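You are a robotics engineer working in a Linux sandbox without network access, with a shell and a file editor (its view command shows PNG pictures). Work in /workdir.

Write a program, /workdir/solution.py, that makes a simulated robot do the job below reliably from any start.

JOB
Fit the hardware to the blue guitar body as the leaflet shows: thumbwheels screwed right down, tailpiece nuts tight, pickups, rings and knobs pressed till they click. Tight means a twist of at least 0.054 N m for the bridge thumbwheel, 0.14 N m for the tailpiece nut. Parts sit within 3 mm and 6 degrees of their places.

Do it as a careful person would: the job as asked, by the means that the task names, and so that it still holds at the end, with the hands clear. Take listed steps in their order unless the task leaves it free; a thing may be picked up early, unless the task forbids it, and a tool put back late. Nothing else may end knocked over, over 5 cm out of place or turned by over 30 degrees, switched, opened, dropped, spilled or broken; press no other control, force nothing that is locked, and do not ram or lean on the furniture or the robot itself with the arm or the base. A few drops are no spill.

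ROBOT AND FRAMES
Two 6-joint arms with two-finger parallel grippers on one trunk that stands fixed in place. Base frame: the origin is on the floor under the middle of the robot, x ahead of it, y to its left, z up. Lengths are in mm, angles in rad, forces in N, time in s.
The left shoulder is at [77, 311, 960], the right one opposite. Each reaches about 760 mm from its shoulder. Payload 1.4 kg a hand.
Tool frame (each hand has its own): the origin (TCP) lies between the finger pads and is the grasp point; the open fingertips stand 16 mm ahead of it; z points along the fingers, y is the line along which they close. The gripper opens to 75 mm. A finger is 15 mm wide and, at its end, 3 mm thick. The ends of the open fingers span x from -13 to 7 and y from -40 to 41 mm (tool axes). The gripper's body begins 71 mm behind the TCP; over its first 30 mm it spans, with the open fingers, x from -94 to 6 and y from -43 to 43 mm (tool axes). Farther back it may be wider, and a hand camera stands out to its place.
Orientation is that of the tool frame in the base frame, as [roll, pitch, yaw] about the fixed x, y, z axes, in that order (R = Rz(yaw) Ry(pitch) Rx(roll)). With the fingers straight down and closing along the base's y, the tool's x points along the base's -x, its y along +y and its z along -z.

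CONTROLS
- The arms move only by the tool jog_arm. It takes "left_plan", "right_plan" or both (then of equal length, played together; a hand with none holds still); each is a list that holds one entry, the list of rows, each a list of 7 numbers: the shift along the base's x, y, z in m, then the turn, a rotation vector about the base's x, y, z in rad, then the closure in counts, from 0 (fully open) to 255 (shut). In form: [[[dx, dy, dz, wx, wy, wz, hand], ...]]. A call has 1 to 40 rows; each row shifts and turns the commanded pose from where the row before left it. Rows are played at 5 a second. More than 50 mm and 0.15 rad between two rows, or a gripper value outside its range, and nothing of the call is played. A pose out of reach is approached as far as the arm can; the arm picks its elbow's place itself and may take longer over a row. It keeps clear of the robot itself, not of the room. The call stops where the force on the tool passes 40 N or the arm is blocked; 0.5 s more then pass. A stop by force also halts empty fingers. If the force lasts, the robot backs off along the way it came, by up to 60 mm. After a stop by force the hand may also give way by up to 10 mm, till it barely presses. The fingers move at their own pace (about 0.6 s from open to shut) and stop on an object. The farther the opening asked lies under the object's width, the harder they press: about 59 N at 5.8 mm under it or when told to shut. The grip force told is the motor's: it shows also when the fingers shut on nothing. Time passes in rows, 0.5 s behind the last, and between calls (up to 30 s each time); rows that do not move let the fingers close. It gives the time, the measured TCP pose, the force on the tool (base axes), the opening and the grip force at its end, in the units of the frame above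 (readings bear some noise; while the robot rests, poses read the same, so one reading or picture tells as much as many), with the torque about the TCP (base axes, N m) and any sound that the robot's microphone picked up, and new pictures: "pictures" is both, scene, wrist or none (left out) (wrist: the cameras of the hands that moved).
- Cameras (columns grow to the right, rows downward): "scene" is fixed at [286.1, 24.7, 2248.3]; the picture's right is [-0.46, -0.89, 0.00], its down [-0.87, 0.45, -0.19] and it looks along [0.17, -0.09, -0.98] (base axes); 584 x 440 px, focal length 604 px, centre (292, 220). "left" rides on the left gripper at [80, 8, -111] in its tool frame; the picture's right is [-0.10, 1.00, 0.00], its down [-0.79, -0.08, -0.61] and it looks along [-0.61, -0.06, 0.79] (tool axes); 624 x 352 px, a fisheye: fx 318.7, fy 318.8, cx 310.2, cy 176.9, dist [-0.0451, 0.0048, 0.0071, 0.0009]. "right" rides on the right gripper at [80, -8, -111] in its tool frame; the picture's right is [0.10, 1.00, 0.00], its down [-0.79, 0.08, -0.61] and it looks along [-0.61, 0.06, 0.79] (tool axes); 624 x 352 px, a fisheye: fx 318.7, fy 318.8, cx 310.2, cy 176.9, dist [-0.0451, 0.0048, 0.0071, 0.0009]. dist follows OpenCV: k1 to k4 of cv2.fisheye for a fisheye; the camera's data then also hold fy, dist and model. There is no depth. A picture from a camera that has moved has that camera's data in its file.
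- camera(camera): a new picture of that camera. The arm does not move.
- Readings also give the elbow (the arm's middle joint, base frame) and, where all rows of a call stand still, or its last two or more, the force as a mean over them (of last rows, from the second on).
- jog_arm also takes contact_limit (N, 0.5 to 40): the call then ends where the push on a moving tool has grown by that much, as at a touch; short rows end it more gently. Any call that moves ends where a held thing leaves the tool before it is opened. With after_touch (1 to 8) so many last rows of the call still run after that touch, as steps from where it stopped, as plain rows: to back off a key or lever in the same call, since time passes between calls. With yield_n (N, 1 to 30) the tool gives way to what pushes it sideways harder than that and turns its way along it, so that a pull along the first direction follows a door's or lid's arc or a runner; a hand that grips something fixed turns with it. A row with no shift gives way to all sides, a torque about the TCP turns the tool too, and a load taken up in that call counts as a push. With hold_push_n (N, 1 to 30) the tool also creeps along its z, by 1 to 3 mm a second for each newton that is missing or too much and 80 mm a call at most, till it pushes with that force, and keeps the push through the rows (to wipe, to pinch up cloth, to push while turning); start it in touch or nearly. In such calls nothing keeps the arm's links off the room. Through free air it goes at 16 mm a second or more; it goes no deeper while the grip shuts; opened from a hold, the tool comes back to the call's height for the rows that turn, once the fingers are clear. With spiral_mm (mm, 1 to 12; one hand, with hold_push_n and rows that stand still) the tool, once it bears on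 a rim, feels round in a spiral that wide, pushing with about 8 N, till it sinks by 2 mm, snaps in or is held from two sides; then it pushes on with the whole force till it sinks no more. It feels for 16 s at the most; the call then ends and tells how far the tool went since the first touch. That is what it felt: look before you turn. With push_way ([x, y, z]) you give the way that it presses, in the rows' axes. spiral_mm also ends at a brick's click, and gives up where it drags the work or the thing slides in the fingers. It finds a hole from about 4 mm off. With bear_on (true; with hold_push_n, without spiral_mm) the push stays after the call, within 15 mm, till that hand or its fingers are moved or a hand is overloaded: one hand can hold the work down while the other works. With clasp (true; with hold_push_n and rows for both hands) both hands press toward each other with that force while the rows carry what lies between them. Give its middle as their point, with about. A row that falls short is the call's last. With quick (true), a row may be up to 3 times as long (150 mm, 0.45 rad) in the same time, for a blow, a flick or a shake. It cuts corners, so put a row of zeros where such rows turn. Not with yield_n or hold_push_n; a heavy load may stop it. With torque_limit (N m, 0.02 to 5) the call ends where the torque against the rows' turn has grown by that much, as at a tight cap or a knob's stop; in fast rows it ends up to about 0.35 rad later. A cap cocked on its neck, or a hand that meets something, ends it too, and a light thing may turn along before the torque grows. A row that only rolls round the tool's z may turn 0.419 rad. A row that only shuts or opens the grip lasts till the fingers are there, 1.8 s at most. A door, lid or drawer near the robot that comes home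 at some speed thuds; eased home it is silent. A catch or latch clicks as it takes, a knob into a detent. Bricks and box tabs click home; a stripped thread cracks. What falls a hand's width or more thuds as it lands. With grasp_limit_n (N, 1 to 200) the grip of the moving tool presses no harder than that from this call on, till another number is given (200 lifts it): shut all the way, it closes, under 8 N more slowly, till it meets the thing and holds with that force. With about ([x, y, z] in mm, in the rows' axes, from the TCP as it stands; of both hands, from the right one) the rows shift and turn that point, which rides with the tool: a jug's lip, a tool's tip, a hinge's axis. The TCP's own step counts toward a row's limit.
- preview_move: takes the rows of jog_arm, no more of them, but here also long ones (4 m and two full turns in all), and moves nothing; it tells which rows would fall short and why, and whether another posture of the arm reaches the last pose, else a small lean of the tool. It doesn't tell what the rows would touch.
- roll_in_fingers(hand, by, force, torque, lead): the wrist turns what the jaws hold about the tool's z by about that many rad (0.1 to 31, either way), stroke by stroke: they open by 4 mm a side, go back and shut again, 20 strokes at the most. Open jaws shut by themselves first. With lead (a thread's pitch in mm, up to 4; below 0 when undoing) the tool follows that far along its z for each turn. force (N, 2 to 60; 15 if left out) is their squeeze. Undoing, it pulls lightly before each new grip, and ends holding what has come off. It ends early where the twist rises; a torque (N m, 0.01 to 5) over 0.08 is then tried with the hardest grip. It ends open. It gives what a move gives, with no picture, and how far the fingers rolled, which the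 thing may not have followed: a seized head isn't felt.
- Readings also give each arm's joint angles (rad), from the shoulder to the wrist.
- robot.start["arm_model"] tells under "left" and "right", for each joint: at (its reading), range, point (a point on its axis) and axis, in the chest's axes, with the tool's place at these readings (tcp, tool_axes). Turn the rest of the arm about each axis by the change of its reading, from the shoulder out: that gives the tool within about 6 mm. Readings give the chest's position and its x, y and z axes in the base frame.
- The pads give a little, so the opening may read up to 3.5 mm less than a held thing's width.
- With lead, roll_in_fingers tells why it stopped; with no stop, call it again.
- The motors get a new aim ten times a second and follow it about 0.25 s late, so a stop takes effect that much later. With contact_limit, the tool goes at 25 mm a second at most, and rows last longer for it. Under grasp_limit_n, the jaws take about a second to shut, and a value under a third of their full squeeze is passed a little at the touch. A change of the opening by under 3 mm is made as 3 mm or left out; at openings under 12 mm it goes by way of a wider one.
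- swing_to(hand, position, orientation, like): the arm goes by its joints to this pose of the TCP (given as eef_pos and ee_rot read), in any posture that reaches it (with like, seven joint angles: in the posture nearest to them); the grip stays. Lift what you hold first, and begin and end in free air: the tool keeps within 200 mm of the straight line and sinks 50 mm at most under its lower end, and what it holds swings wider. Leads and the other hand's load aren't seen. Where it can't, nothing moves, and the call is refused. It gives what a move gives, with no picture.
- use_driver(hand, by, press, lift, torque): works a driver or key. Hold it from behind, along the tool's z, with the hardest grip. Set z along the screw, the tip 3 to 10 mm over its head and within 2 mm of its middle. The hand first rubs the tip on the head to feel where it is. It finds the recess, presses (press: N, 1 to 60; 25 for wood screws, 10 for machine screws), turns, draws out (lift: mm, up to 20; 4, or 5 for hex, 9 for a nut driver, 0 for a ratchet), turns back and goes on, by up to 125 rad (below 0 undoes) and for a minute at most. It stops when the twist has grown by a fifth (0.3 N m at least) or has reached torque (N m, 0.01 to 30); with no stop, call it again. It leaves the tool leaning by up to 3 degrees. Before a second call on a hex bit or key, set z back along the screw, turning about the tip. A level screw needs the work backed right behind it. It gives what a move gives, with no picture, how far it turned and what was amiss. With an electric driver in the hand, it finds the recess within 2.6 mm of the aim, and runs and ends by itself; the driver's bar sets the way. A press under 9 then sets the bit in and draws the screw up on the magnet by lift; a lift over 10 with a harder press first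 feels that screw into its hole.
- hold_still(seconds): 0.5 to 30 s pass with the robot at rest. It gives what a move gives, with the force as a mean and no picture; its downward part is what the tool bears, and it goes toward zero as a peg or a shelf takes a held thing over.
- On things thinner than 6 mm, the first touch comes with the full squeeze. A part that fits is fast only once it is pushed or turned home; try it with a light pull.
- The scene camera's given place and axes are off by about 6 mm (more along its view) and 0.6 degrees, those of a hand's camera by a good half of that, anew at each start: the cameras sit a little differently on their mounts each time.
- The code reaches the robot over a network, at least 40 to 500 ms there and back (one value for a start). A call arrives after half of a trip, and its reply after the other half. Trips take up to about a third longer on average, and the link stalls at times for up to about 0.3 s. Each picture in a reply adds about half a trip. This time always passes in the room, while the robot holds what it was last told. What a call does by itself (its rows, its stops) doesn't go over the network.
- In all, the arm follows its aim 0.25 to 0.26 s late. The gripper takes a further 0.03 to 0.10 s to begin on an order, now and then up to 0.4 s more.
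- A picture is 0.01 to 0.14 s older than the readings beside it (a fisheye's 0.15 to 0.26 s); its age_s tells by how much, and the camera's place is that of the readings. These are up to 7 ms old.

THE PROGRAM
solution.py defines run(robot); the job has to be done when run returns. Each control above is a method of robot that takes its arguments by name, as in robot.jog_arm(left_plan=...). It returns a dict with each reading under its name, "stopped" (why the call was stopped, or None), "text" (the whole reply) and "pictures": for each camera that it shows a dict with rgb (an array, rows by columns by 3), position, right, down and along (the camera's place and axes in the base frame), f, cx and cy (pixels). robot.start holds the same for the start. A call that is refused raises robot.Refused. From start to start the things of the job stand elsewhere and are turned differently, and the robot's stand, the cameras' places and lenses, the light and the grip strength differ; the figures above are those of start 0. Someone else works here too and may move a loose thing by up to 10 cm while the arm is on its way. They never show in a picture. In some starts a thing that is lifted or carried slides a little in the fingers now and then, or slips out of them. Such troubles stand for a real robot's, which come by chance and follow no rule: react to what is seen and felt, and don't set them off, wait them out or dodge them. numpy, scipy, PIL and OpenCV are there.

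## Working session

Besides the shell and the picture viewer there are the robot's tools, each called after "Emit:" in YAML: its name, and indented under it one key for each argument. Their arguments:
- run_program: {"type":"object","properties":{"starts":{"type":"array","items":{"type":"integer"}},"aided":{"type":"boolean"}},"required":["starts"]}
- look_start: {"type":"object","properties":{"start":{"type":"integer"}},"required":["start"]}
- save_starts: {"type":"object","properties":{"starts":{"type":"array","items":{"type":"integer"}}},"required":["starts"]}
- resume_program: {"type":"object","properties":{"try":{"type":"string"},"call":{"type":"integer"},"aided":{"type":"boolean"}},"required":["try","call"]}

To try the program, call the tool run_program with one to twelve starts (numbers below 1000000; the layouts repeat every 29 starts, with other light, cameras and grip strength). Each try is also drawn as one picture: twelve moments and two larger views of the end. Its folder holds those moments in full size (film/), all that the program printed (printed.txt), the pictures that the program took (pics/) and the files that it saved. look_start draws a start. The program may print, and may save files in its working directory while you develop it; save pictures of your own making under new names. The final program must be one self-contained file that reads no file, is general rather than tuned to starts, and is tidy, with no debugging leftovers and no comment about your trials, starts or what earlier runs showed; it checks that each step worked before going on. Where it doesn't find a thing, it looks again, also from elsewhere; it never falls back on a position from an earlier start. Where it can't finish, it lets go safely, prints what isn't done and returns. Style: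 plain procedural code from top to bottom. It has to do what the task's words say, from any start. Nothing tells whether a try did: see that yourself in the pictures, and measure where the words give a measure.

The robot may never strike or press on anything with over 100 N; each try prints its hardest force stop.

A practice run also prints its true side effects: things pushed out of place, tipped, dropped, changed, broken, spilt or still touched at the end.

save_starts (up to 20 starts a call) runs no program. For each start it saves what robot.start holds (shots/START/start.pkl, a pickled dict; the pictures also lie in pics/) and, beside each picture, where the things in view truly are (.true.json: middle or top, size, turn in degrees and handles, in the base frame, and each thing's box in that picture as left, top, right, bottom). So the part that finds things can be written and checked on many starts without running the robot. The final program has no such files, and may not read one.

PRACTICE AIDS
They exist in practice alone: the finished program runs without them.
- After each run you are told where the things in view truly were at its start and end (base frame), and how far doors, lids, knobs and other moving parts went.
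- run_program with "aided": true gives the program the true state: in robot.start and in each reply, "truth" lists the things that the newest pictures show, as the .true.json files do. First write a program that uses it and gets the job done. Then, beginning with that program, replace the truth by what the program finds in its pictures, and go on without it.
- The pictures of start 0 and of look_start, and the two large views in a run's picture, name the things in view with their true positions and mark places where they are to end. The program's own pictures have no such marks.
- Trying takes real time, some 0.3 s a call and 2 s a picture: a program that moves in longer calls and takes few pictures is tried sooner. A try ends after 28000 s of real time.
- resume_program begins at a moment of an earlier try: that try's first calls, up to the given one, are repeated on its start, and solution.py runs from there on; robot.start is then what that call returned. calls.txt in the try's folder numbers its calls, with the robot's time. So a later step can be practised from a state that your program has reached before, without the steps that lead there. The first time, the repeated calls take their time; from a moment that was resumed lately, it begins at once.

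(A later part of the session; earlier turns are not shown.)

Emit:
run_program:
  starts: [0,9,3,24]
  aided: true

```text
start 0: the program ran to its end; ended at 611 s after 321 calls; force stops 0; side effects: none; picture: runs/021_start0/film.png
truly, at the start (base frame, mm): saddle bridge middle [436.0, -425.0, 753.0], turned -91.0 degrees; stop tailpiece middle [437.0, -345.0, 753.0], turned -91.0 degrees; silver neck pickup middle [652.0, -429.0, 760.0], turned -91.0 degrees; pickup ring middle [547.0, -427.0, 750.0], turned -91.0 degrees; black bridge pickup middle [653.0, -349.0, 760.0], turned -91.0 degrees; pickup ring middle [548.0, -347.0, 750.0], turned -91.0 degrees; bridge thumbwheel middle [633.0, 326.0, 756.0], turned -90.0 degrees; tailpiece nut middle [586.0, 344.0, 753.0], turned 125.0 degrees; gold volume knob middle [434.0, 404.0, 748.0], turned 175.0 degrees; black tone knob middle [383.0, 349.0, 754.0], turned 126.0 degrees; bridge thumbwheel middle [633.0, 250.0, 756.0], turned -90.0 degrees; tailpiece nut middle [589.0, 249.0, 753.0], turned -126.0 degrees; gold volume knob middle [465.0, 242.0, 754.0], turned 107.0 degrees; black tone knob middle [425.0, 229.0, 754.0], turned -90.0 degrees; hand microphone middle [234.0, 419.0, 774.0], turned 94.0 degrees; cassette winder crank middle [240.0, 634.0, 792.0], turned to -0.0 degrees (shut 0.0, open 360.0)
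truly, at the end (base frame, mm): saddle bridge middle [436.0, -425.0, 753.0], turned -91.0 degrees; stop tailpiece middle [434.0, 49.0, 796.0], turned -61.0 degrees; silver neck pickup middle [652.0, -429.0, 760.0], turned -91.0 degrees; pickup ring middle [547.0, -427.0, 750.0], turned -91.0 degrees; black bridge pickup middle [653.0, -349.0, 760.0], turned -91.0 degrees; pickup ring middle [548.0, -347.0, 750.0], turned -91.0 degrees; bridge thumbwheel middle [425.0, -10.0, 792.0], turned 169.0 degrees; tailpiece nut middle [399.0, 29.0, 811.0], turned 97.0 degrees; gold volume knob middle [386.0, -35.0, 795.0], turned 111.0 degrees; black tone knob middle [342.0, 55.0, 795.0], turned 76.0 degrees; bridge thumbwheel middle [633.0, 250.0, 756.0], turned -90.0 degrees; tailpiece nut middle [589.0, 249.0, 753.0], turned -126.0 degrees; gold volume knob middle [465.0, 242.0, 754.0], turned 107.0 degrees; black tone knob middle [425.0, 229.0, 754.0], turned -90.0 degrees; hand microphone middle [234.0, 419.0, 774.0], turned 94.0 degrees; pickup tray middle [539.0, -387.0, 746.0], turned -91.0 degrees
truly, parts that move: cassette winder crank turns from 0 (shut) to 360 (open) degrees: -0 at the start, -0 to -0 on the way, -0 at the end

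start 9: the program ran to its end; ended at 446 s after 281 calls; force stops 0; side effects: none; picture: runs/021_start9/film.png
truly, at the start (base frame, mm): saddle bridge middle [369.0, -382.0, 753.0], turned -90.0 degrees; stop tailpiece middle [370.0, -302.0, 753.0], turned -90.0 degrees; silver neck pickup middle [585.0, -383.0, 760.0], turned -90.0 degrees; pickup ring middle [480.0, -382.0, 750.0], turned -90.0 degrees; black bridge pickup middle [586.0, -303.0, 760.0], turned -90.0 degrees; pickup ring middle [481.0, -302.0, 750.0], turned -90.0 degrees; bridge thumbwheel middle [583.0, 376.0, 756.0], turned -90.0 degrees; tailpiece nut middle [535.0, 465.0, 747.0], turned 55.0 degrees; gold volume knob middle [464.0, 459.0, 748.0], turned 132.0 degrees; black tone knob middle [409.0, 458.0, 748.0], turned -81.0 degrees; bridge thumbwheel middle [583.0, 300.0, 756.0], turned -90.0 degrees; tailpiece nut middle [547.0, 303.0, 753.0], turned 170.0 degrees; gold volume knob middle [443.0, 300.0, 754.0], turned -90.0 degrees; black tone knob middle [349.0, 299.0, 754.0], turned -148.0 degrees; hand microphone middle [184.0, 469.0, 774.0], turned 94.0 degrees; cassette winder crank middle [190.0, 684.0, 792.0], turned to -0.0 degrees (shut 0.0, open 360.0)
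truly, at the end (base frame, mm): saddle bridge middle [369.0, -382.0, 753.0], turned -90.0 degrees; stop tailpiece middle [387.0, 93.0, 796.0], turned -60.0 degrees; silver neck pickup middle [585.0, -383.0, 760.0], turned -90.0 degrees; pickup ring middle [480.0, -382.0, 750.0], turned -90.0 degrees; black bridge pickup middle [586.0, -303.0, 760.0], turned -90.0 degrees; pickup ring middle [481.0, -302.0, 750.0], turned -90.0 degrees; bridge thumbwheel middle [378.0, 35.0, 791.0], turned -148.0 degrees; tailpiece nut middle [596.0, 459.0, 747.0], turned 60.0 degrees; gold volume knob middle [340.0, 10.0, 795.0], turned 62.0 degrees; black tone knob middle [294.0, 99.0, 795.0], turned -149.0 degrees; bridge thumbwheel middle [583.0, 300.0, 756.0], turned -90.0 degrees; tailpiece nut middle [547.0, 303.0, 753.0], turned 170.0 degrees; gold volume knob middle [443.0, 300.0, 754.0], turned -90.0 degrees; black tone knob middle [349.0, 299.0, 754.0], turned -148.0 degrees; hand microphone middle [184.0, 469.0, 774.0], turned 94.0 degrees; pickup tray middle [473.0, -342.0, 746.0], turned -90.0 degrees
truly, parts that move: cassette winder crank turns from 0 (shut) to 360 (open) degrees: -0 at the start, -0 to -0 on the way, -0 at the end

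start 3: the program ran to its end; ended at 499 s after 225 calls; force stops 0; side effects: none; picture: runs/021_start3/film.png
truly, at the start (base frame, mm): saddle bridge middle [452.0, -333.0, 753.0], turned -90.0 degrees; stop tailpiece middle [452.0, -253.0, 753.0], turned -90.0 degrees; silver neck pickup middle [668.0, -334.0, 760.0], turned -90.0 degrees; pickup ring middle [563.0, -333.0, 750.0], turned -90.0 degrees; black bridge pickup middle [668.0, -254.0, 760.0], turned -90.0 degrees; pickup ring middle [563.0, -253.0, 750.0], turned -90.0 degrees; bridge thumbwheel middle [633.0, 426.0, 756.0], turned -90.0 degrees; tailpiece nut middle [497.0, 517.0, 747.0], turned 59.0 degrees; gold volume knob middle [473.0, 447.0, 754.0], turned -56.0 degrees; black tone knob middle [439.0, 507.0, 748.0], turned 22.0 degrees; bridge thumbwheel middle [633.0, 350.0, 756.0], turned -90.0 degrees; tailpiece nut middle [569.0, 336.0, 753.0], turned -91.0 degrees; gold volume knob middle [510.0, 360.0, 754.0], turned -22.0 degrees; black tone knob middle [383.0, 344.0, 754.0], turned 10.0 degrees; hand microphone middle [233.0, 519.0, 774.0], turned 94.0 degrees; pick dish middle [30.0, 520.0, 765.0], turned 90.0 degrees
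truly, at the end (base frame, mm): saddle bridge middle [462.0, 105.0, 795.0], turned -59.0 degrees; stop tailpiece middle [452.0, -253.0, 753.0], turned -90.0 degrees; silver neck pickup middle [529.0, -21.0, 792.0], turned -59.0 degrees; pickup ring middle [575.0, 136.0, 789.0], turned -64.0 degrees; black bridge pickup middle [481.0, 61.0, 791.0], turned -59.0 degrees; pickup ring middle [563.0, -253.0, 750.0], turned -90.0 degrees; bridge thumbwheel middle [633.0, 426.0, 756.0], turned -90.0 degrees; tailpiece nut middle [497.0, 517.0, 747.0], turned 59.0 degrees; gold volume knob middle [473.0, 447.0, 754.0], turned -56.0 degrees; black tone knob middle [439.0, 507.0, 748.0], turned 22.0 degrees; bridge thumbwheel middle [633.0, 350.0, 756.0], turned -90.0 degrees; tailpiece nut middle [569.0, 336.0, 753.0], turned -91.0 degrees; gold volume knob middle [510.0, 360.0, 754.0], turned -22.0 degrees; black tone knob middle [383.0, 344.0, 754.0], turned 10.0 degrees; hand microphone middle [233.0, 519.0, 774.0], turned 94.0 degrees; knob tray middle [528.0, 388.0, 749.0], turned -90.0 degrees

start 24: the program ran to its end; ended at 465 s after 284 calls; force stops 0; side effects: none; picture: runs/021_start24/film.png
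truly, at the start (base frame, mm): saddle bridge middle [439.0, -326.0, 753.0], turned -90.0 degrees; stop tailpiece middle [440.0, -246.0, 753.0], turned -90.0 degrees; silver neck pickup middle [655.0, -328.0, 760.0], turned -90.0 degrees; pickup ring middle [550.0, -327.0, 750.0], turned -90.0 degrees; black bridge pickup middle [648.0, -259.0, 760.0], turned 83.0 degrees; pickup ring middle [551.0, -247.0, 750.0], turned -90.0 degrees; bridge thumbwheel middle [633.0, 426.0, 756.0], turned -90.0 degrees; tailpiece nut middle [537.0, 461.0, 753.0], turned 109.0 degrees; gold volume knob middle [500.0, 509.0, 748.0], turned 150.0 degrees; black tone knob middle [446.0, 446.0, 754.0], turned 179.0 degrees; bridge thumbwheel middle [633.0, 350.0, 756.0], turned -90.0 degrees; tailpiece nut middle [555.0, 314.0, 753.0], turned -58.0 degrees; gold volume knob middle [494.0, 332.0, 754.0], turned -162.0 degrees; black tone knob middle [403.0, 336.0, 754.0], turned -30.0 degrees; hand microphone middle [234.0, 519.0, 774.0], turned 94.0 degrees; pick dish middle [30.0, 520.0, 765.0], turned 90.0 degrees
truly, at the end (base frame, mm): saddle bridge middle [463.0, 106.0, 795.0], turned -60.0 degrees; stop tailpiece middle [440.0, -246.0, 753.0], turned -90.0 degrees; silver neck pickup middle [535.0, -17.0, 784.0], turned -59.0 degrees; pickup ring middle [493.0, 34.0, 789.0], turned -97.0 degrees; black bridge pickup middle [356.0, -324.0, 762.0], turned 86.0 degrees; pickup ring middle [551.0, -247.0, 750.0], turned -90.0 degrees; bridge thumbwheel middle [633.0, 426.0, 756.0], turned -90.0 degrees; tailpiece nut middle [537.0, 461.0, 753.0], turned 109.0 degrees; gold volume knob middle [500.0, 509.0, 748.0], turned 150.0 degrees; black tone knob middle [446.0, 446.0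, 754.0], turned 179.0 degrees; bridge thumbwheel middle [633.0, 350.0, 756.0], turned -90.0 degrees; tailpiece nut middle [555.0, 314.0, 753.0], turned -58.0 degrees; gold volume knob middle [494.0, 332.0, 754.0], turned -162.0 degrees; black tone knob middle [403.0, 336.0, 754.0], turned -30.0 degrees; knob tray middle [528.0, 388.0, 749.0], turned -90.0 degrees; pickup tray middle [543.0, -287.0, 746.0], turned -90.0 degrees
```

```bash
cd /workdir; for s in 0 9; do echo == $s; grep -E "^(FETCH|ON|FAILED|STROKE|TIGHT|PUSH|RESYNC|lifted|grip|peck|TRUE|CHECK)|>>|Error|swing" runs/021_start$s/log.txt | cut -c1-190 | grep -v "TRUE \[\]" | head -110; done | head -c 21000
```

```text
== 0
CHECKPOINT near 100.6
FETCH tailpiece [ 442.87 -347.99  746.  ] lean 14.0 yaw -1.0000000000000013 29.227815046553452
grip 18.4 [  -1.77   -0.53   18.01    0.24 -166.77   -0.04]
lifted 0.7044520969014766 [  -2.66    0.1    18.22    0.06 -166.81   -0.05]
peck 0.62 [-0.49 -0.4  14.76 -0.06  0.7  -0.27] [  -2.31    0.15   18.03    0.17 -166.83   -0.03]
TRUE [([436.0, 38.0, 805.0], -61.0, 1, [797.0, 813.0])]
ON 0
TRUE [([436.0, 38.0, 796.0], -61.0, 0, [789.0, 803.0])]
TRUE [([436.0, 38.0, 796.0], -61.0, 0, [789.0, 803.0])]
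TRUE [([436.0, 38.0, 796.0], -61.0, 0, [789.0, 803.0])]
CHECKPOINT s0 133.3
FETCH thumbwheel [647.04 320.57 753.  ] lean 32.0 yaw 2.0068188336152537 -40.92617183496015
grip 19.8 [   3.43    1.76   14.11    2.12 -147.85   -0.73]
lifted 0.8441141832170018 [   4.01    0.13   14.43   -0.01 -147.8    -0.03]
peck 0.78 [-3.61  1.4  22.38  0.19  0.44  0.24] [   4.02    0.13   14.4    -0.   -147.81   -0.01]
TRUE [([427.0, -18.0, 810.0], -136.0, 0, [807.0, 813.0])]
peck 0.61 [-2.78  0.11  6.49 -0.09  1.39 -0.1 ] [   4.03    0.14   14.06   -0.   -147.59   -0.  ]
TRUE [([428.0, -20.0, 793.0], -143.0, 0, [790.0, 797.0])]
ON 1
TRUE [([428.0, -20.0, 793.0], -143.0, 0, [790.0, 797.0])]
TRUE [([428.0, -20.0, 793.0], -144.0, 0, [790.0, 797.0])]
TRUE [([428.0, -20.0, 793.0], -144.0, 0, [790.0, 796.0])]
STROKE 0 w 19.8 19.8 27.2 turned 0.47 lead6 -0.61 [0.05, 0.06, 0.07] [([428.0, -20.0, 793.0], 42.0, 0, [790.0, 796.0])]
STROKE 1 w 19.4 19.4 26.1 turned 0.93 lead6 -0.81 [-0.02, -0.01, 0.04] [([428.0, -20.0, 793.0], -129.0, 0, [790.0, 796.0])]
STROKE 2 w 19.4 19.4 26.7 turned 1.40 lead6 -0.55 [0.05, -0.03, 0.08] [([428.0, -20.0, 792.0], 54.0, 0, [789.0, 795.0])]
STROKE 3 w 19.8 19.4 26.6 turned 1.87 lead6 -0.50 [0.14, 0.07, 0.15] [([428.0, -20.0, 792.0], -123.0, 0, [789.0, 795.0])]
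   >> 255.0 stopped in row 8 (left hand): the torque grew by the amount asked; the commanded pose is now the measured one ['stopped in row 8 (left hand): the torque grew by the amount asked;
STROKE 4 w 19.8 19.8 27.4 turned 2.03 lead6 -0.00 [-0.03, 0.01, -0.06] [([428.0, -20.0, 792.0], 175.0, 0, [789.0, 795.0])]
TIGHT 19.8 q6 28.05 lead6 -1.37 [0.02, 0.1, 0.08] [([428.0, -20.0, 792.0], 175.0, 0, [789.0, 795.0])]
TIGHT 19.8 q6 26.37 lead6 -1.83 [0.07, 0.05, 0.1] [([428.0, -20.0, 792.0], 173.0, 0, [789.0, 795.0])]
TIGHT 19.8 q6 24.10 lead6 -1.68 [0.13, 0.01, 0.06] [([428.0, -20.0, 792.0], 170.0, 0, [789.0, 795.0])]
TRUE [([428.0, -20.0, 792.0], 170.0, 0, [789.0, 795.0])]
CHECKPOINT s1 261.9
RESYNC [ 0.06  1.19  0.6   0.07 -0.16 -0.74]
FETCH nut [599.26 339.15 746.  ] lean 20.0 yaw 4.1525939067859925 -39.31742686400834
grip 18.0 [  2.21   0.77  18.23 166.15 -45.8  -29.37]
lifted 0.9142292847687281 [   2.28   -0.02   18.16    0.01 -158.74    0.04]
peck 0.88 [-3.25 -0.   29.28 -0.13  0.85 -0.03] [   2.23    0.02   18.14    0.01 -159.01    0.07]
TRUE [([397.0, 31.0, 821.0], 80.0, 0, [814.0, 829.0])]
peck 0.91 [-0.95 -0.16 25.96 -0.12  0.69  0.04] [   2.39    0.01   17.85    0.01 -158.84    0.08]
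TRUE [([399.0, 30.0, 818.0], 74.0, 0, [810.0, 825.0])]
ON 1
TRUE [([399.0, 30.0, 818.0], 74.0, 0, [810.0, 825.0])]
TRUE [([399.0, 30.0, 818.0], 73.0, 0, [810.0, 825.0])]
TRUE [([399.0, 30.0, 818.0], 73.0, 0, [810.0, 825.0])]
STROKE 0 w 17.6 17.6 58.9 turned 0.46 lead6 -0.83 [0.05, 0.15, 0.09] [([399.0, 30.0, 817.0], -103.0, 0, [810.0, 825.0])]
STROKE 1 w 17.6 17.6 59.4 turned 0.93 lead6 -0.87 [0.06, 0.23, 0.08] [([399.0, 30.0, 817.0], 82.0, 0, [809.0, 824.0])]
STROKE 2 w 17.6 17.6 59.1 turned 1.39 lead6 -0.85 [0.17, 0.13, 0.06] [([399.0, 29.0, 816.0], -93.0, 0, [809.0, 824.0])]
STROKE 3 w 17.6 17.3 58.7 turned 1.86 lead6 -0.05 [0.51, 0.5, 0.06] [([399.0, 29.0, 816.0], 91.0, 0, [808.0, 823.0])]
STROKE 4 w 17.6 17.6 58.8 turned 2.32 lead6 -0.73 [0.13, 0.11, 0.08] [([399.0, 29.0, 815.0], -85.0, 0, [807.0, 822.0])]
STROKE 5 w 17.6 17.6 58.2 turned 2.78 lead6 -0.50 [0.1, 0.25, 0.09] [([399.0, 29.0, 814.0], 95.0, 0, [807.0, 822.0])]
STROKE 6 w 17.6 17.6 59.4 turned 3.25 lead6 -0.79 [0.04, -0.04, 0.07] [([399.0, 29.0, 814.0], -83.0, 0, [806.0, 821.0])]
STROKE 7 w 17.6 17.6 59.9 turned 3.71 lead6 -0.16 [0.59, 0.56, 0.08] [([399.0, 29.0, 813.0], 96.0, 0, [805.0, 821.0])]
STROKE 8 w 17.6 17.6 59.1 turned 4.18 lead6 -0.09 [0.45, 0.63, 0.09] [([399.0, 29.0, 812.0], -84.0, 0, [805.0, 820.0])]
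STROKE 9 w 17.6 17.6 58.9 turned 4.64 lead6 0.02 [0.43, 0.62, 0.12] [([399.0, 29.0, 812.0], 96.0, 0, [804.0, 819.0])]
STROKE 10 w 17.6 17.6 58.8 turned 5.11 lead6 -0.05 [0.44, 0.41, 0.05] [([399.0, 29.0, 811.0], -84.0, 0, [804.0, 819.0])]
STROKE 11 w 17.6 17.6 59.1 turned 5.57 lead6 -0.18 [-0.11, -0.09, 0.07] [([399.0, 29.0, 811.0], 97.0, 0, [803.0, 818.0])]
CHECKPOINT s2 498.0
FETCH black knob [397.34 346.62 746.  ] lean 0.0 yaw 7.868001566171251 -40.40367558721079
grip 24.1 [  2.01   0.81  19.77 174.3  -43.99  -0.14]
lifted 0.8403464861203715 [  1.67   0.04  19.93  -0.   179.86   0.  ]
peck 0.7 [-0.58 -0.49  3.2  -0.07  0.43  0.  ] [   1.56    0.05   20.06    0.   -179.98    0.02]
TRUE [([342.0, 56.0, 796.0], 77.0, 0, [788.0, 804.0])]
ON 0
TRUE [([342.0, 56.0, 796.0], 77.0, 0, [788.0, 804.0])]
TRUE [([342.0, 56.0, 796.0], 76.0, 0, [788.0, 804.0])]
PUSH 10 [-2.0, 0.9, 10.5] [ 0.16  0.05 -0.72  0.16  0.29 -0.41] [([342.0, 56.0, 796.0], 76.0, 1, [788.0, 804.0])]
PUSH 14 [0.0, -0.9, 14.5] [ 0.12  0.16 -0.57  0.18  0.29 -0.42] [([342.0, 56.0, 796.0], 76.0, 1, [788.0, 804.0])]
   >> 535.8 None ['heard: snap']
PUSH 18 [1.0, -1.0, 17.9] [ 0.13 -0.27 -1.49  0.09  0.35 -0.43] [([342.0, 55.0, 795.0], 76.0, 1, [787.0, 803.0])]
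PUSH 22 [-1.3, 0.5, 21.5] [ 0.1  -0.14 -1.69  0.15  0.36 -0.43] [([342.0, 55.0, 795.0], 76.0, 1, [787.0, 803.0])]
PUSH 26 [-0.9, 0.0, 24.6] [ 0.32 -0.34 -1.94  0.16  0.37 -0.41] [([342.0, 55.0, 795.0], 76.0, 1, [787.0, 803.0])]
PUSH 30 [-0.4, 0.3, 27.5] [-0.63  0.4  -2.34  0.36  0.63 -0.34] [([342.0, 55.0, 795.0], 76.0, 1, [787.0, 803.0])]
TRUE [([342.0, 55.0, 795.0], 76.0, 0, [787.0, 803.0])]
CHECKPOINT s3 547.7
FETCH gold knob [449.01 400.99 740.  ] lean 6.0 yaw 14.552940644745144 -45.342497696811634
grip 23.8 [   3.82    8.62   27.88  142.85 -100.47   -6.72]
lifted 0.6639242416678679 [   4.77    0.01   28.5     0.01 -172.17    0.18]
peck 0.82 [-0.42 -0.39  3.41 -0.21  0.23 -0.11] [   4.99    0.06   28.12    0.04 -172.57    0.66]
TRUE [([386.0, -34.0, 797.0], 113.0, 2, [788.0, 805.0])]
ON 0
TRUE [([386.0, -34.0, 797.0], 112.0, 2, [788.0, 805.0])]
TRUE [([386.0, -35.0, 796.0], 112.0, 2, [788.0, 805.0])]
PUSH 10 [-0.7, 1.5, 10.2] [-0.24 -0.03 -0.65 -0.07  0.16 -0.69] [([386.0, -35.0, 796.0], 111.0, 2, [788.0, 805.0])]
PUSH 14 [2.2, -3.9, 14.8] [ 0.06 -0.23 -0.64 -0.04  0.17 -0.68] [([386.0, -35.0, 796.0], 111.0, 2, [788.0, 804.0])]
   >> 589.9 None ['heard: snap']
PUSH 18 [1.8, 0.5, 18.3] [-0.78 -0.35 -1.81 -0.09  0.47 -0.71] [([386.0, -35.0, 795.0], 111.0, 1, [787.0, 803.0])]
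PUSH 22 [-0.9, 2.3, 21.4] [-0.85 -0.46 -2.12 -0.09  0.67 -0.79] [([386.0, -35.0, 795.0], 111.0, 1, [787.0, 803.0])]
PUSH 26 [-2.2, 2.7, 26.4] [-1.06 -0.48 -2.26 -0.15  0.8  -0.72] [([386.0, -35.0, 795.0], 111.0, 0, [787.0, 803.0])]
PUSH 30 [-0.6, 0.5, 29.2] [-2.94  0.81 -5.72  0.19  1.44 -0.7 ] [([386.0, -35.0, 795.0], 112.0, 0, [787.0, 803.0])]
TRUE [([386.0, -35.0, 795.0], 111.0, 0, [787.0, 803.0])]
CHECKPOINT s4 606.3
== 9
CHECKPOINT near 92.8
FETCH tailpiece [ 363.9  -311.31  746.  ] lean 18.0 yaw 0.0 29.889627717481062
grip 18.6 [   3.08   -0.83   19.38    0.13 -162.04    0.08]
lifted 0.6714768547315353 [   2.42    0.01   19.73    0.22 -162.04   -0.08]
peck 0.65 [-0.38 -1.01 13.35  0.26  0.63  0.01] [   2.85    0.04   19.46    0.24 -162.35   -0.11]
TRUE [([387.0, 93.0, 804.0], -60.0, 1, [796.0, 812.0])]
ON 0
TRUE [([387.0, 93.0, 796.0], -60.0, 0, [789.0, 804.0])]
TRUE [([387.0, 93.0, 796.0], -60.0, 0, [789.0, 803.0])]
TRUE [([387.0, 93.0, 796.0], -60.0, 0, [789.0, 803.0])]
CHECKPOINT s0 127.3
FETCH thumbwheel [573.79 367.66 753.  ] lean 20.0 yaw 7.50218540984644 -41.71184282178476
grip 19.8 [   0.17   -1.06   12.23   10.41 -159.91   -1.76]
lifted 0.8699728954148458 [   0.41   -0.06   12.11   -0.   -161.47   -0.01]
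peck 0.97 [-3.63  1.76 22.38 -0.12  0.65  0.16] [   1.27   -0.06   10.69   -0.   -161.11   -0.03]
TRUE [([377.0, 38.0, 810.0], -148.0, 1, [807.0, 813.0])]
peck 0.98 [-3.16 -0.4  22.56 -0.1   1.12 -0.05] [   1.44   -0.05   10.44   -0.01 -161.07   -0.03]
TRUE [([376.0, 36.0, 810.0], -148.0, 1, [807.0, 813.0])]
peck 0.83 [-1.63  0.02  8.28 -0.26  1.12 -0.04] [   1.52   -0.05   10.27   -0.01 -161.08   -0.03]
TRUE [([378.0, 35.0, 796.0], -148.0, 1, [792.0, 799.0])]
ON 2
TRUE [([378.0, 35.0, 795.0], -148.0, 0, [792.0, 798.0])]
TRUE [([378.0, 35.0, 795.0], -148.0, 0, [792.0, 798.0])]
TRUE [([378.0, 35.0, 794.0], -148.0, 0, [791.0, 797.0])]
STROKE 0 w 19.8 20.1 27.4 turned 0.46 lead6 0.28 [-0.04, 0.05, 0.06] [([378.0, 35.0, 793.0], 36.0, 0, [790.0, 796.0])]
STROKE 1 w 19.8 19.5 28.2 turned 0.92 lead6 0.08 [-0.03, -0.05, 0.07] [([378.0, 35.0, 793.0], -137.0, 0, [790.0, 796.0])]
STROKE 2 w 19.2 19.2 28.1 turned 1.38 lead6 0.73 [0.1, 0.1, 0.04] [([378.0, 35.0, 792.0], 48.0, 0, [789.0, 795.0])]
STROKE 3 w 19.2 19.2 27.8 turned 1.85 lead6 0.35 [-0.01, -0.06, 0.07] [([378.0, 35.0, 792.0], -129.0, 0, [789.0, 795.0])]
STROKE 4 w 19.2 19.2 25.7 turned 2.31 lead6 0.39 [0.08, 0.15, 0.08] [([378.0, 35.0, 792.0], 51.0, 0, [789.0, 795.0])]
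STROKE 5 w 19.2 19.2 28.0 turned 2.77 lead6 0.55 [0.11, 0.06, 0.09] [([378.0, 35.0, 791.0], -128.0, 0, [788.0, 794.0])]
   >> 287.1 stopped in row 4 (left hand): the torque grew by the amount asked; the commanded pose is now the measured one ['stopped in row 4 (left hand): the torque grew by the amount asked;
STROKE 6 w 19.5 19.5 27.7 turned 2.82 lead6 0.00 [-0.07, -0.02, -0.03] [([378.0, 35.0, 791.0], -148.0, 0, [788.0, 794.0])]
TIGHT 19.5 q6 58.19 lead6 -1.79 [0.0, 0.02, 0.17] [([378.0, 35.0, 791.0], -149.0, 0, [788.0, 794.0])]
TIGHT 19.5 q6 56.20 lead6 -1.96 [0.04, 0.05, 0.28] [([378.0, 35.0, 791.0], -149.0, 0, [788.0, 794.0])]
TIGHT 19.5 q6 54.52 lead6 -2.44 [0.05, 0.04, 0.32] [([378.0, 35.0, 791.0], -149.0, 0, [788.0, 794.0])]
TRUE [([378.0, 35.0, 791.0], -148.0, 0, [788.0, 794.0])]
CHECKPOINT s1 293.3
RESYNC [2.11 0.28 0.27 0.03 0.11 0.  ]
FETCH nut [525.38 456.44 740.  ] lean 12.0 yaw 18.580231619754528 -39.97716906470728
grip 0.0 [   1.33    1.14   19.44 -155.29  -78.29   16.11]
lifted 0 [   1.33    0.     19.44   -0.   -168.15   -0.  ]
peck 0 [-3.91  0.8  25.72 -0.02  0.86  0.03] [   1.33    0.     19.44   -0.   -168.15   -0.  ]
ON 0
   >> 337.1 stopped in row 3 (left hand): the torque grew by the amount asked; the commanded pose is now the measured one ['stopped in row 3 (left hand): the torque grew by the amount asked;
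STROKE 0 w 7.2 7.2 59.5 turned 0.02 lead6 0.00 [-0.14, -0.01, -0.11] []
TIGHT 7.2 q6 68.88 lead6 -1.78 [0.01, 0.04, 0.09] []
TIGHT 6.9 q6 67.01 lead6 -2.08 [0.09, 0.1, 0.17] []
TIGHT 7.2 q6 64.82 lead6 -2.06 [0.02, 0.04, 0.18] []
CHECKPOINT s2 343.3
RESYNC [ 2.66  0.54  0.76  0.11 -0.29 -0.12]
FETCH black knob [399.42 448.86 740.  ] lean 0.0 yaw 23.68162048287686 -43.25951716826335
grip 23.4 [ -0.33   0.97  18.55 -22.83 178.47  -0.21]
lifted 0.8749160610296188 [   0.25   -0.04   18.36   -0.   -179.65    0.01]
peck 0.88 [-0.26  0.21 10.95 -0.24 -0.18  0.17] [   0.69   -0.05   17.78    0.   -178.97    0.1 ]
TRUE [([295.0, 100.0, 804.0], -149.0, 1, [796.0, 812.0])]
peck 0.89 [-0.67 -0.28  3.28 -0.13  0.96 -0.03] [   0.72   -0.06   17.71    0.   -179.04    0.13]
TRUE [([294.0, 99.0, 796.0], -149.0, 0, [788.0, 804.0])]
ON 1
TRUE [([294.0, 99.0, 796.0], -149.0, 1, [788.0, 805.0])]
TRUE [([294.0, 99.0, 796.0], -149.0, 1, [788.0, 804.0])]
PUSH 10 [-0.8, -1.2, 10.0] [-0.18 -0.19 -0.35 -0.06  0.09 -0.06] [([294.0, 99.0, 796.0], -149.0, 1, [788.0, 804.0])]
PUSH 14 [0.6, 0.0, 13.2] [-0.07 -0.04 -0.67  0.02  0.1  -0.05] [([294.0, 99.0, 796.0], -149.0, 1, [788.0, 804.0])]
   >> 386.0 None ['heard: snap']
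PUSH 18 [0.9, -1.0, 17.6] [ 0.06 -0.31 -1.2  -0.13  0.01 -0.05] [([294.0, 99.0, 795.0], -149.0, 1, [787.0, 803.0])]
PUSH 22 [1.4, -1.4, 20.2] [ 0.24 -0.39 -1.49 -0.09  0.03 -0.07] [([294.0, 99.0, 795.0], -149.0, 1, [787.0, 803.0])]
PUSH 26 [0.4, -1.9, 25.3] [ 0.09 -0.38 -1.43 -0.1   0.08 -0.06] [([294.0, 99.0, 795.0], -149.0, 0, [787.0, 803.0])]
PUSH 30 [0.1, -0.6, 28.4] [-0.93  0.58 -1.99  0.01  0.24 -0.1 ] [([294.0, 99.0, 795.0], -149.0, 0, [787.0, 803.0])]
TRUE [([294.0, 99.0, 795.0], -149.0, 0, [787.0, 803.0])]
CHECKPOINT s3 396.3
FETCH gold knob [454.41 450.12 740.  ] lean 0.0 yaw 20.837118400882694 -48.13289966765754
grip 23.7 [ -3.38   0.6   16.96 176.91 -33.23   0.8 ]
lifted 0.7840954756951106 [  -3.32   -0.1    16.64   -0.   -179.4     0.05]
peck 0.79 [-0.49 -0.08  3.48 -0.14  0.17  0.15] [  -2.79   -0.1    15.94   -0.   -179.26   -0.01]
TRUE [([339.0, 10.0, 796.0], 63.0, 1, [788.0, 805.0])]
ON 0
TRUE [([339.0, 10.0, 796.0], 63.0, 1, [788.0, 805.0])]
TRUE [([339.0, 10.0, 796.0], 63.0, 1, [788.0, 805.0])]
PUSH 10 [0.6, -1.3, 10.4] [-0.34  0.3  -0.88  0.01  0.01  0.07] [([339.0, 10.0, 796.0], 63.0, 1, [788.0, 804.0])]
PUSH 14 [-0.2, -0.4, 13.9] [ 0.03 -0.13 -0.64 -0.1  -0.12  0.05] [([339.0, 10.0, 796.0], 63.0, 1, [787.0, 804.0])]
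   >> 430.2 None ['heard: snap']
PUSH 18 [2.2, -1.9, 18.1] [-0.17 -0.34 -1.52 -0.13  0.01  0.  ] [([339.0, 10.0, 795.0], 63.0, 1, [787.0, 803.0])]
PUSH 22 [1.0, 0.2, 21.0] [-0.32 -0.42 -1.94 -0.23  0.01 -0.  ] [([339.0, 10.0, 795.0], 62.0, 1, [787.0, 803.0])]
PUSH 26 [-0.6, 1.0, 25.9] [ 0.14 -0.58 -1.43 -0.27 -0.07  0.07] [([339.0, 10.0, 795.0], 62.0, 1, [787.0, 803.0])]
PUSH 30 [-0.7, 0.5, 28.0] [-1.34  0.78 -2.91  0.15  0.42  0.14] [([340.0, 10.0, 795.0], 62.0, 0, [787.0, 803.0])]
TRUE [([340.0, 10.0, 795.0], 62.0, 0, [787.0, 803.0])]
CHECKPOINT s4 442.1
```

```bash
cd /workdir; for s in 3 24; do echo == $s; grep -E "^(FETCH|ON|FAILED|STROKE|TIGHT|PUSH|RESYNC|lifted|grip|peck|TRUE|CHECK)|>>|Error|swing" runs/021_start$s/log.txt | cut -c1-170 | grep -v "TRUE \[\]" | head -110; done | head -c 16000
```

```text
== 3
CHECKPOINT near 113.6
FETCH black pickup [ 660.91 -256.6   746.  ] lean 36.0 yaw 0.0 30.877878560102886
grip 37.4 [  17.22   -0.65   31.66    0.2  -143.98   -0.06]
lifted 0.7374431302522422 [  16.04    0.05   32.06    0.1  -144.14   -0.01]
peck 0.79 [-3.89 -1.06 -0.38 -0.01  0.72 -0.  ] [  15.68    0.13   32.46    0.17 -144.28    0.1 ]
TRUE [([482.0, 62.0, 798.0], -60.0, 1, [784.0, 813.0])]
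peck 0.47 [-1.53 -0.79 -3.3  -0.16  2.24  0.17] [  16.33    0.13   32.78    0.17 -142.18    0.05]
TRUE [([484.0, 63.0, 796.0], -59.0, 5, [779.0, 813.0])]
ON 1
TRUE [([485.0, 64.0, 793.0], -60.0, 11, [772.0, 813.0])]
TRUE [([485.0, 64.0, 794.0], -60.0, 8, [775.0, 813.0])]
PUSH 10 [-0.1, -0.4, 10.9] [-0.47 -0.06 -1.35  0.35 -0.34  0.14] [([485.0, 64.0, 794.0], -60.0, 9, [774.0, 813.0])]
   >> 178.7 stopped in row 13 (right hand): the arm was blocked; the commanded pose is now the measured one ['stops so far: 1', 'stopped in row 13 (right hand): the arm w
PUSH 14 [-1.6, -2.6, 3.5] [ 3.06  2.18  0.31  0.72 -1.33  0.2 ] [([486.0, 64.0, 791.0], -60.0, 14, [769.0, 813.0])]
   >> 188.9 stopped in row 40 (right hand): the arm was blocked; the commanded pose is now the measured one ['stops so far: 2', 'stopped in row 40 (right hand): the arm w
PUSH 18 [0.9, 0.1, -0.5] [ 3.83  3.25  0.25  1.26 -1.81  0.22] [([487.0, 66.0, 792.0], -60.0, 14, [770.0, 814.0])]
   >> 199.6 stopped in row 40 (right hand): the arm was blocked; the commanded pose is now the measured one ['stops so far: 3', 'stopped in row 40 (right hand): the arm w
PUSH 22 [-0.1, 0.6, -1.0] [-0.06  0.55 -1.19  1.09 -1.59  0.52] [([486.0, 64.0, 794.0], -60.0, 13, [772.0, 815.0])]
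   >> 209.8 stopped in row 40 (right hand): the arm was blocked; the commanded pose is now the measured one ['stops so far: 4', 'stopped in row 40 (right hand): the arm w
PUSH 26 [-0.4, -0.4, -0.2] [-4.69 -2.74 -1.98  0.68 -0.84  0.74] [([481.0, 61.0, 794.0], -59.0, 14, [772.0, 816.0])]
   >> 219.9 stopped in row 40 (right hand): the arm was blocked; the commanded pose is now the measured one ['stops so far: 5', 'stopped in row 40 (right hand): the arm w
PUSH 30 [0.2, 0.9, 0.9] [-7.55 -4.72  0.5   0.87 -0.94  0.97] [([478.0, 59.0, 796.0], -59.0, 14, [774.0, 818.0])]
   >> 221.8 None ['stops so far: 5']
   >> 222.9 None ['stops so far: 5']
   >> 224.4 None ['stops so far: 5']
   >> 225.9 None ['stops so far: 5']
TRUE [([476.0, 58.0, 792.0], -59.0, 18, [768.0, 816.0])]
CHECKPOINT s0 225.9
   >> 229.5 None ['stops so far: 5']
   >> 230.8 None ['stops so far: 5']
RESYNC [ 5.5  -0.33  5.31 -0.22 -1.19 -0.46]
   >> 231.9 None ['stops so far: 5']
FETCH ring [ 555.77 -335.41  746.  ] lean 24.0 yaw 0.0 31.00152571100382
   >> 234.4 None ['stops so far: 5']
   >> 236.1 None ['stops so far: 5']
   >> 237.6 None ['stops so far: 5']
   >> 238.8 None ['stops so far: 5']
   >> 239.9 None ['stops so far: 5']
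   >> 241.1 None ['stops so far: 5']
   >> 242.2 None ['stops so far: 5']
   >> 245.2 None ['stops so far: 5']
grip 45.1 [   3.59   -1.23   18.45    0.1  -156.1     0.04]
   >> 247.1 None ['stops so far: 5']
   >> 248.8 None ['stops so far: 5']
lifted 0.6840399883802506 [   3.53    0.14   18.45    0.15 -156.34    0.02]
   >> 252.8 None ['stops so far: 5']
   >> 254.6 None ['stops so far: 5']
   >> 255.9 None ['stops so far: 5']
   >> 257.1 None ['stops so far: 5']
   >> 258.2 None ['stops so far: 5']
   >> 259.3 None ['stops so far: 5']
   >> 260.4 None ['stops so far: 5']
   >> 261.6 None ['stops so far: 5']
   >> 262.7 None ['stops so far: 5']
   >> 263.8 None ['stops so far: 5']
   >> 267.7 None ['stops so far: 5']
peck 0.42 [-6.02 -1.6  23.36 -0.09  1.18 -0.21] [   3.82    0.18   18.67    0.19 -156.65    0.07]
TRUE [([482.0, 60.0, 812.0], -60.0, 9, [801.0, 824.0])]
ON 0
   >> 269.8 None ['stops so far: 5']
TRUE [([490.0, 66.0, 805.0], -60.0, 20, [786.0, 824.0])]
   >> 272.6 None ['stops so far: 5']
TRUE [([490.0, 66.0, 804.0], -60.0, 20, [785.0, 824.0])]
   >> 274.6 None ['stops so far: 5']
   >> 277.3 None ['stops so far: 5']
PUSH 10 [-3.3, -2.7, 8.2] [-0.58 -0.34 -1.02 -0.05  0.13  0.02] [([490.0, 66.0, 804.0], -60.0, 20, [785.0, 824.0])]
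   >> 280.9 None ['stops so far: 5']
PUSH 14 [0.8, 1.8, 13.7] [-0.33 -0.19 -1.31  0.03  0.03  0.11] [([490.0, 66.0, 804.0], -60.0, 20, [785.0, 824.0])]
   >> 284.5 None ['stops so far: 5']
PUSH 18 [-0.5, 0.5, 18.8] [-1.01 -0.49 -2.31  0.08  0.12  0.14] [([490.0, 66.0, 804.0], -60.0, 20, [785.0, 824.0])]
   >> 287.9 None ['stops so far: 5']
PUSH 22 [-1.3, 0.3, 21.9] [-1.3  -1.04 -2.91 -0.05  0.2   0.12] [([490.0, 66.0, 804.0], -60.0, 20, [785.0, 824.0])]
   >> 291.5 None ['stops so far: 5']
PUSH 26 [-3.4, -2.1, 25.4] [-0.99 -0.95 -4.14 -0.19  0.28  0.16] [([490.0, 66.0, 804.0], -60.0, 20, [785.0, 823.0])]
   >> 295.3 None ['stops so far: 5']
PUSH 30 [1.1, 0.1, 3.7] [ 3.99  3.19  8.51  1.43 -1.7   0.21] [([491.0, 66.0, 805.0], -59.0, 20, [786.0, 823.0])]
   >> 303.3 None ['stops so far: 5']
   >> 304.4 None ['right hand out of reach, approached as far as the arm can: row 1 (row 1: the arm is stretched; short by 18.0 mm and 0.052 rad)', 'stops so far: 5']
   >> 305.9 None ['heard: thud', 'stops so far: 5']
   >> 307.6 None ['stops so far: 5']
TRUE [([575.0, 136.0, 789.0], -63.0, 0, [785.0, 793.0])]
CHECKPOINT s1 307.6
   >> 312.1 None ['stops so far: 5']
   >> 313.4 None ['stops so far: 5']
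RESYNC [ 0.6  -0.29 -0.73  0.01 -0.17 -0.05]
   >> 314.5 None ['stops so far: 5']
FETCH silver pickup [ 660.76 -336.6   746.  ] lean 36.0 yaw 0.0 31.19550092852874
   >> 317.6 None ['stops so far: 5']
   >> 319.2 None ['stops so far: 5']
   >> 321.0 None ['stops so far: 5']
   >> 322.1 None ['stops so far: 5']
   >> 323.2 None ['stops so far: 5']
   >> 324.4 None ['stops so far: 5']
   >> 327.2 None ['stops so far: 5']
grip 37.4 [  14.51   -0.5    32.43    0.05 -144.4    -0.13]
   >> 329.0 None ['stops so far: 5']
   >> 330.5 None ['stops so far: 5']
lifted 0.6904537067172681 [  13.52   -0.02   33.22    0.24 -144.84   -0.08]
   >> 333.9 None ['stops so far: 5']
   >> 336.0 None ['stops so far: 5']
   >> 337.5 None ['stops so far: 5']
   >> 338.6 None ['stops so far: 5']
   >> 339.7 None ['stops so far: 5']
   >> 340.8 None ['stops so far: 5']
   >> 342.0 None ['stops so far: 5']
   >> 343.1 None ['stops so far: 5']
   >> 344.2 None ['stops so far: 5']
   >> 348.6 None ['stops so far: 5']
peck 0.63 [-2.2  -0.79 -1.21  0.    0.95  0.04] [  13.05   -0.02   33.05    0.3  -144.27   -0.13]
TRUE [([532.0, -19.0, 798.0], -59.0, 3, [782.0, 813.0])]
== 24
CHECKPOINT near 95.2
FETCH black pickup [ 651.44 -254.87  746.  ] lean 34.0 yaw -6.999999999999972 30.272947662874234
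grip 37.4 [ 12.71  -0.05  32.61 172.21   0.27 -52.  ]
lifted 0.8167556582139509 [  11.81    0.11   33.31    0.07 -146.54    0.02]
peck 0.81 [-2.83 -1.56 -0.16 -0.04  0.38 -0.17] [  11.62    0.15   33.65    0.17 -146.46    0.13]
TRUE [([484.0, 62.0, 799.0], 120.0, 1, [784.0, 813.0])]
peck 0.78 [-2.49 -0.8  -0.81 -0.19  1.5   0.03] [  11.69    0.16   33.69    0.16 -145.49    0.15]
TRUE [([484.0, 63.0, 798.0], 120.0, 2, [783.0, 813.0])]
peck 0.82 [-3.01  1.66 -0.48  0.    0.85  0.37] [  11.69    0.17   33.79    0.14 -144.96    0.14]
TRUE [([482.0, 64.0, 798.0], 120.0, 1, [784.0, 813.0])]
peck 0.75 [-3.92 -0.57 -0.39  0.03  0.84  0.13] [  11.73    0.18   33.76    0.12 -144.87    0.14]
TRUE [([482.0, 62.0, 799.0], 120.0, 1, [784.0, 813.0])]
peck 0.76 [-6.1  -1.14 -0.43 -0.17  0.83 -0.12] [  11.76    0.18   33.67    0.12 -144.78    0.14]
TRUE [([480.0, 60.0, 798.0], 120.0, 1, [784.0, 813.0])]
peck 0.79 [-2.72 -0.28 -1.03  0.02  1.56  0.21] [  11.76    0.18   33.71    0.13 -144.2     0.15]
TRUE [([483.0, 62.0, 798.0], 120.0, 2, [783.0, 813.0])]
peck 0.74 [ 0.41  4.39  0.12  0.21 -0.24  0.36] [  11.78    0.19   33.69    0.15 -144.16    0.16]
TRUE [([483.0, 68.0, 799.0], 120.0, 0, [785.0, 813.0])]
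peck 0.79 [-3.55 -1.08 -0.78 -0.05  1.24  0.28] [  11.74    0.18   33.78    0.14 -143.85    0.15]
TRUE [([482.0, 61.0, 798.0], 120.0, 1, [783.0, 813.0])]
peck 0.8 [-4.91  0.65 -0.62 -0.05  0.92  0.32] [  11.68    0.18   33.84    0.15 -143.84    0.15]
TRUE [([480.0, 62.0, 798.0], 120.0, 1, [784.0, 813.0])]
FAILED black pickup
TRUE [([356.0, -324.0, 762.0], 86.0, 14, [739.0, 784.0])]
CHECKPOINT s0 256.5
FETCH ring [ 553.35 -322.74  746.  ] lean 28.0 yaw 0.0 30.452091276771753
grip 45.1 [   3.77   -1.22   18.5    -0.02 -151.73   -0.03]
lifted 0.6347548468047606 [   3.02    0.08   18.81    0.12 -151.61   -0.04]
peck 0.79 [-6.15 -1.    1.8  -0.35  1.24 -0.3 ] [   2.72    0.16   19.21    0.19 -152.28   -0.04]
TRUE [([482.0, 61.0, 790.0], -61.0, 1, [785.0, 795.0])]
ON 0
TRUE [([483.0, 63.0, 789.0], -61.0, 0, [785.0, 793.0])]
TRUE [([483.0, 63.0, 789.0], -61.0, 0, [785.0, 794.0])]
PUSH 10 [1.9, 1.1, 9.0] [-1.   -0.69 -2.04  0.24 -0.12 -0.18] [([483.0, 64.0, 789.0], -62.0, 0, [785.0, 793.0])]
PUSH 14 [-0.5, -1.7, 13.5] [-1.48  0.91 -1.37  0.3  -0.29 -0.21] [([483.0, 64.0, 789.0], -62.0, 0, [785.0, 793.0])]
PUSH 18 [-2.4, -3.1, 17.6] [-1.82 -0.04 -2.25  0.01 -0.05 -0.25] [([483.0, 64.0, 789.0], -62.0, 0, [785.0, 793.0])]
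PUSH 22 [-1.1, -2.3, 22.2] [-1.98 -1.11 -3.18 -0.04  0.   -0.3 ] [([483.0, 64.0, 789.0], -62.0, 0, [785.0, 793.0])]
PUSH 26 [-2.4, -2.6, 24.9] [-1.87 -0.62 -3.54  0.07 -0.01 -0.21] [([483.0, 64.0, 789.0], -62.0, 0, [785.0, 793.0])]
   >> 307.3 stopped in row 8 (right hand): the arm was blocked; the commanded pose is now the measured one ['stops so far: 1', 'stopped in row 8 (right hand): the arm was
PUSH 30 [-0.1, 0.1, 2.8] [ 3.88  2.59  5.98  1.03 -1.7  -0.47] [([483.0, 64.0, 789.0], -62.0, 0, [785.0, 793.0])]
   >> 308.9 None ['stops so far: 1']
   >> 309.8 None ['stops so far: 1']
   >> 311.0 None ['stops so far: 1']
   >> 312.2 None ['stops so far: 1']
TRUE [([483.0, 64.0, 789.0], -62.0, 0, [785.0, 793.0])]
CHECKPOINT s1 312.2
   >> 315.5 None ['stops so far: 1']
   >> 316.4 None ['stops so far: 1']
RESYNC [ 5.2   0.33 10.72  0.09 -1.55 -0.05]
   >> 317.2 None ['stops so far: 1']
FETCH silver pickup [ 658.35 -323.88  746.  ] lean 34.0 yaw 0.0 30.597408188875495
   >> 319.9 None ['stops so far: 1']
   >> 321.3 None ['stops so far: 1']
   >> 322.8 None ['stops so far: 1']
   >> 323.6 None ['stops so far: 1']
   >> 324.5 None ['stops so far: 1']
   >> 326.8 None ['stops so far: 1']
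grip 37.4 [  13.88   -0.78   32.28    0.1  -146.26   -0.3 ]
   >> 328.2 None ['stops so far: 1']
   >> 329.4 None ['stops so far: 1']
lifted 0.7071754757938046 [  13.77    0.01   31.66   -0.   -146.37   -0.09]
   >> 332.5 None ['stops so far: 1']
   >> 334.1 None ['stops so far: 1']
   >> 335.2 None ['stops so far: 1']
   >> 336.1 None ['stops so far: 1']
   >> 336.9 None ['stops so far: 1']
   >> 337.8 None ['stops so far: 1']
   >> 338.7 None ['stops so far: 1']
   >> 339.6 None ['stops so far: 1']
   >> 340.4 None ['stops so far: 1']
   >> 341.3 None ['stops so far: 1']
   >> 345.3 None ['stops so far: 1']
peck 0.74 [-4.1  -1.4  -0.59 -0.05  0.89  0.07] [  13.01    0.05   32.38   -0.08 -146.44   -0.03]
TRUE [([532.0, -21.0, 798.0], -60.0, 1, [783.0, 813.0])]
   >> 347.0 None ['stops so far: 1']
   >> 347.9 None ['stops so far: 1']
   >> 348.7 None ['stops so far: 1']
   >> 349.6 None ['stops so far: 1']
   >> 350.4 None ['stops so far: 1']
   >> 351.4 None ['stops so far: 1']
   >> 352.2 None ['stops so far: 1']
   >> 353.1 None ['stops so far: 1']
   >> 353.9 None ['stops so far: 1']
   >> 360.9 None ['stops so far: 1']
peck 0.49 [-1.37 -0.26 -2.64 -0.14  0.59 -0.11] [  12.82    0.06   32.15   -0.09 -145.84   -0.02]
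TRUE [([533.0, -19.0, 796.0], -60.0, 5, [779.0, 813.0])]
ON 1
   >> 362.7 None ['stops so far: 1']
TRUE [([533.0, -18.0, 794.0], -60.0, 9, [775.0, 813.0])]
   >> 365.0 None ['stops so far: 1']
TRUE [([534.0, -18.0, 791.0], -60.0, 14, [769.0, 813.0])]
   >> 368.9 None ['stops so far: 1']
   >> 371.8 None ['stops so far: 1']
PUSH 10 [-3.9, -2.2, 9.9] [-0.58  0.02 -1.57  0.11 -0.01  0.07] [([534.0, -18.0, 791.0], -60.0, 14, [769.0, 813.0])]
   >> 374.9 None ['stops so far: 1']
PUSH 14 [-1.6, -2.0, 15.5] [ 0.39  0.24 -0.04  0.22 -0.23  0.08] [([534.0, -18.0, 791.0], -60.0, 14, [769.0, 813.0])]
   >> 377.8 None ['stops so far: 1']
PUSH 18 [-0.3, -0.9, 19.5] [-0.44 -0.35 -1.13  0.18 -0.15  0.07] [([534.0, -18.0, 791.0], -60.0, 14, [769.0, 813.0])]
   >> 380.6 None ['stops so far: 1']
PUSH 22 [-0.2, -0.8, 23.5] [-1.28 -0.44 -1.87  0.21 -0.03  0.15] [([534.0, -18.0, 791.0], -60.0, 14, [769.0, 813.0])]
   >> 385.9 stopped in row 10 (right hand): the arm was blocked; the commanded pose is now the measured one ['stops so far: 2', 'stopped in row 10 (right hand): the arm w
PUSH 26 [-0.3, -1.0, 3.5] [ 3.47  2.59  4.15  0.94 -1.22  0.17] [([535.0, -17.0, 791.0], -60.0, 14, [769.0, 813.0])]
   >> 397.3 stopped in row 40 (right hand): the arm was blocked; the commanded pose is now the measured one ['stops so far: 3', 'stopped in row 40 (right hand): the arm w
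PUSH 30 [0.3, -0.2, -0.6] [ 4.71  3.01  4.27  1.23 -1.86  0.11] [([536.0, -17.0, 790.0], -60.0, 13, [769.0, 812.0])]
   >> 398.6 None ['stops so far: 3']
   >> 399.4 None ['stops so far: 3']
   >> 400.6 None ['stops so far: 3']
   >> 401.9 None ['stops so far: 3']
TRUE [([535.0, -17.0, 784.0], -59.0, 0, [770.0, 798.0])]
CHECKPOINT s2 401.9
```

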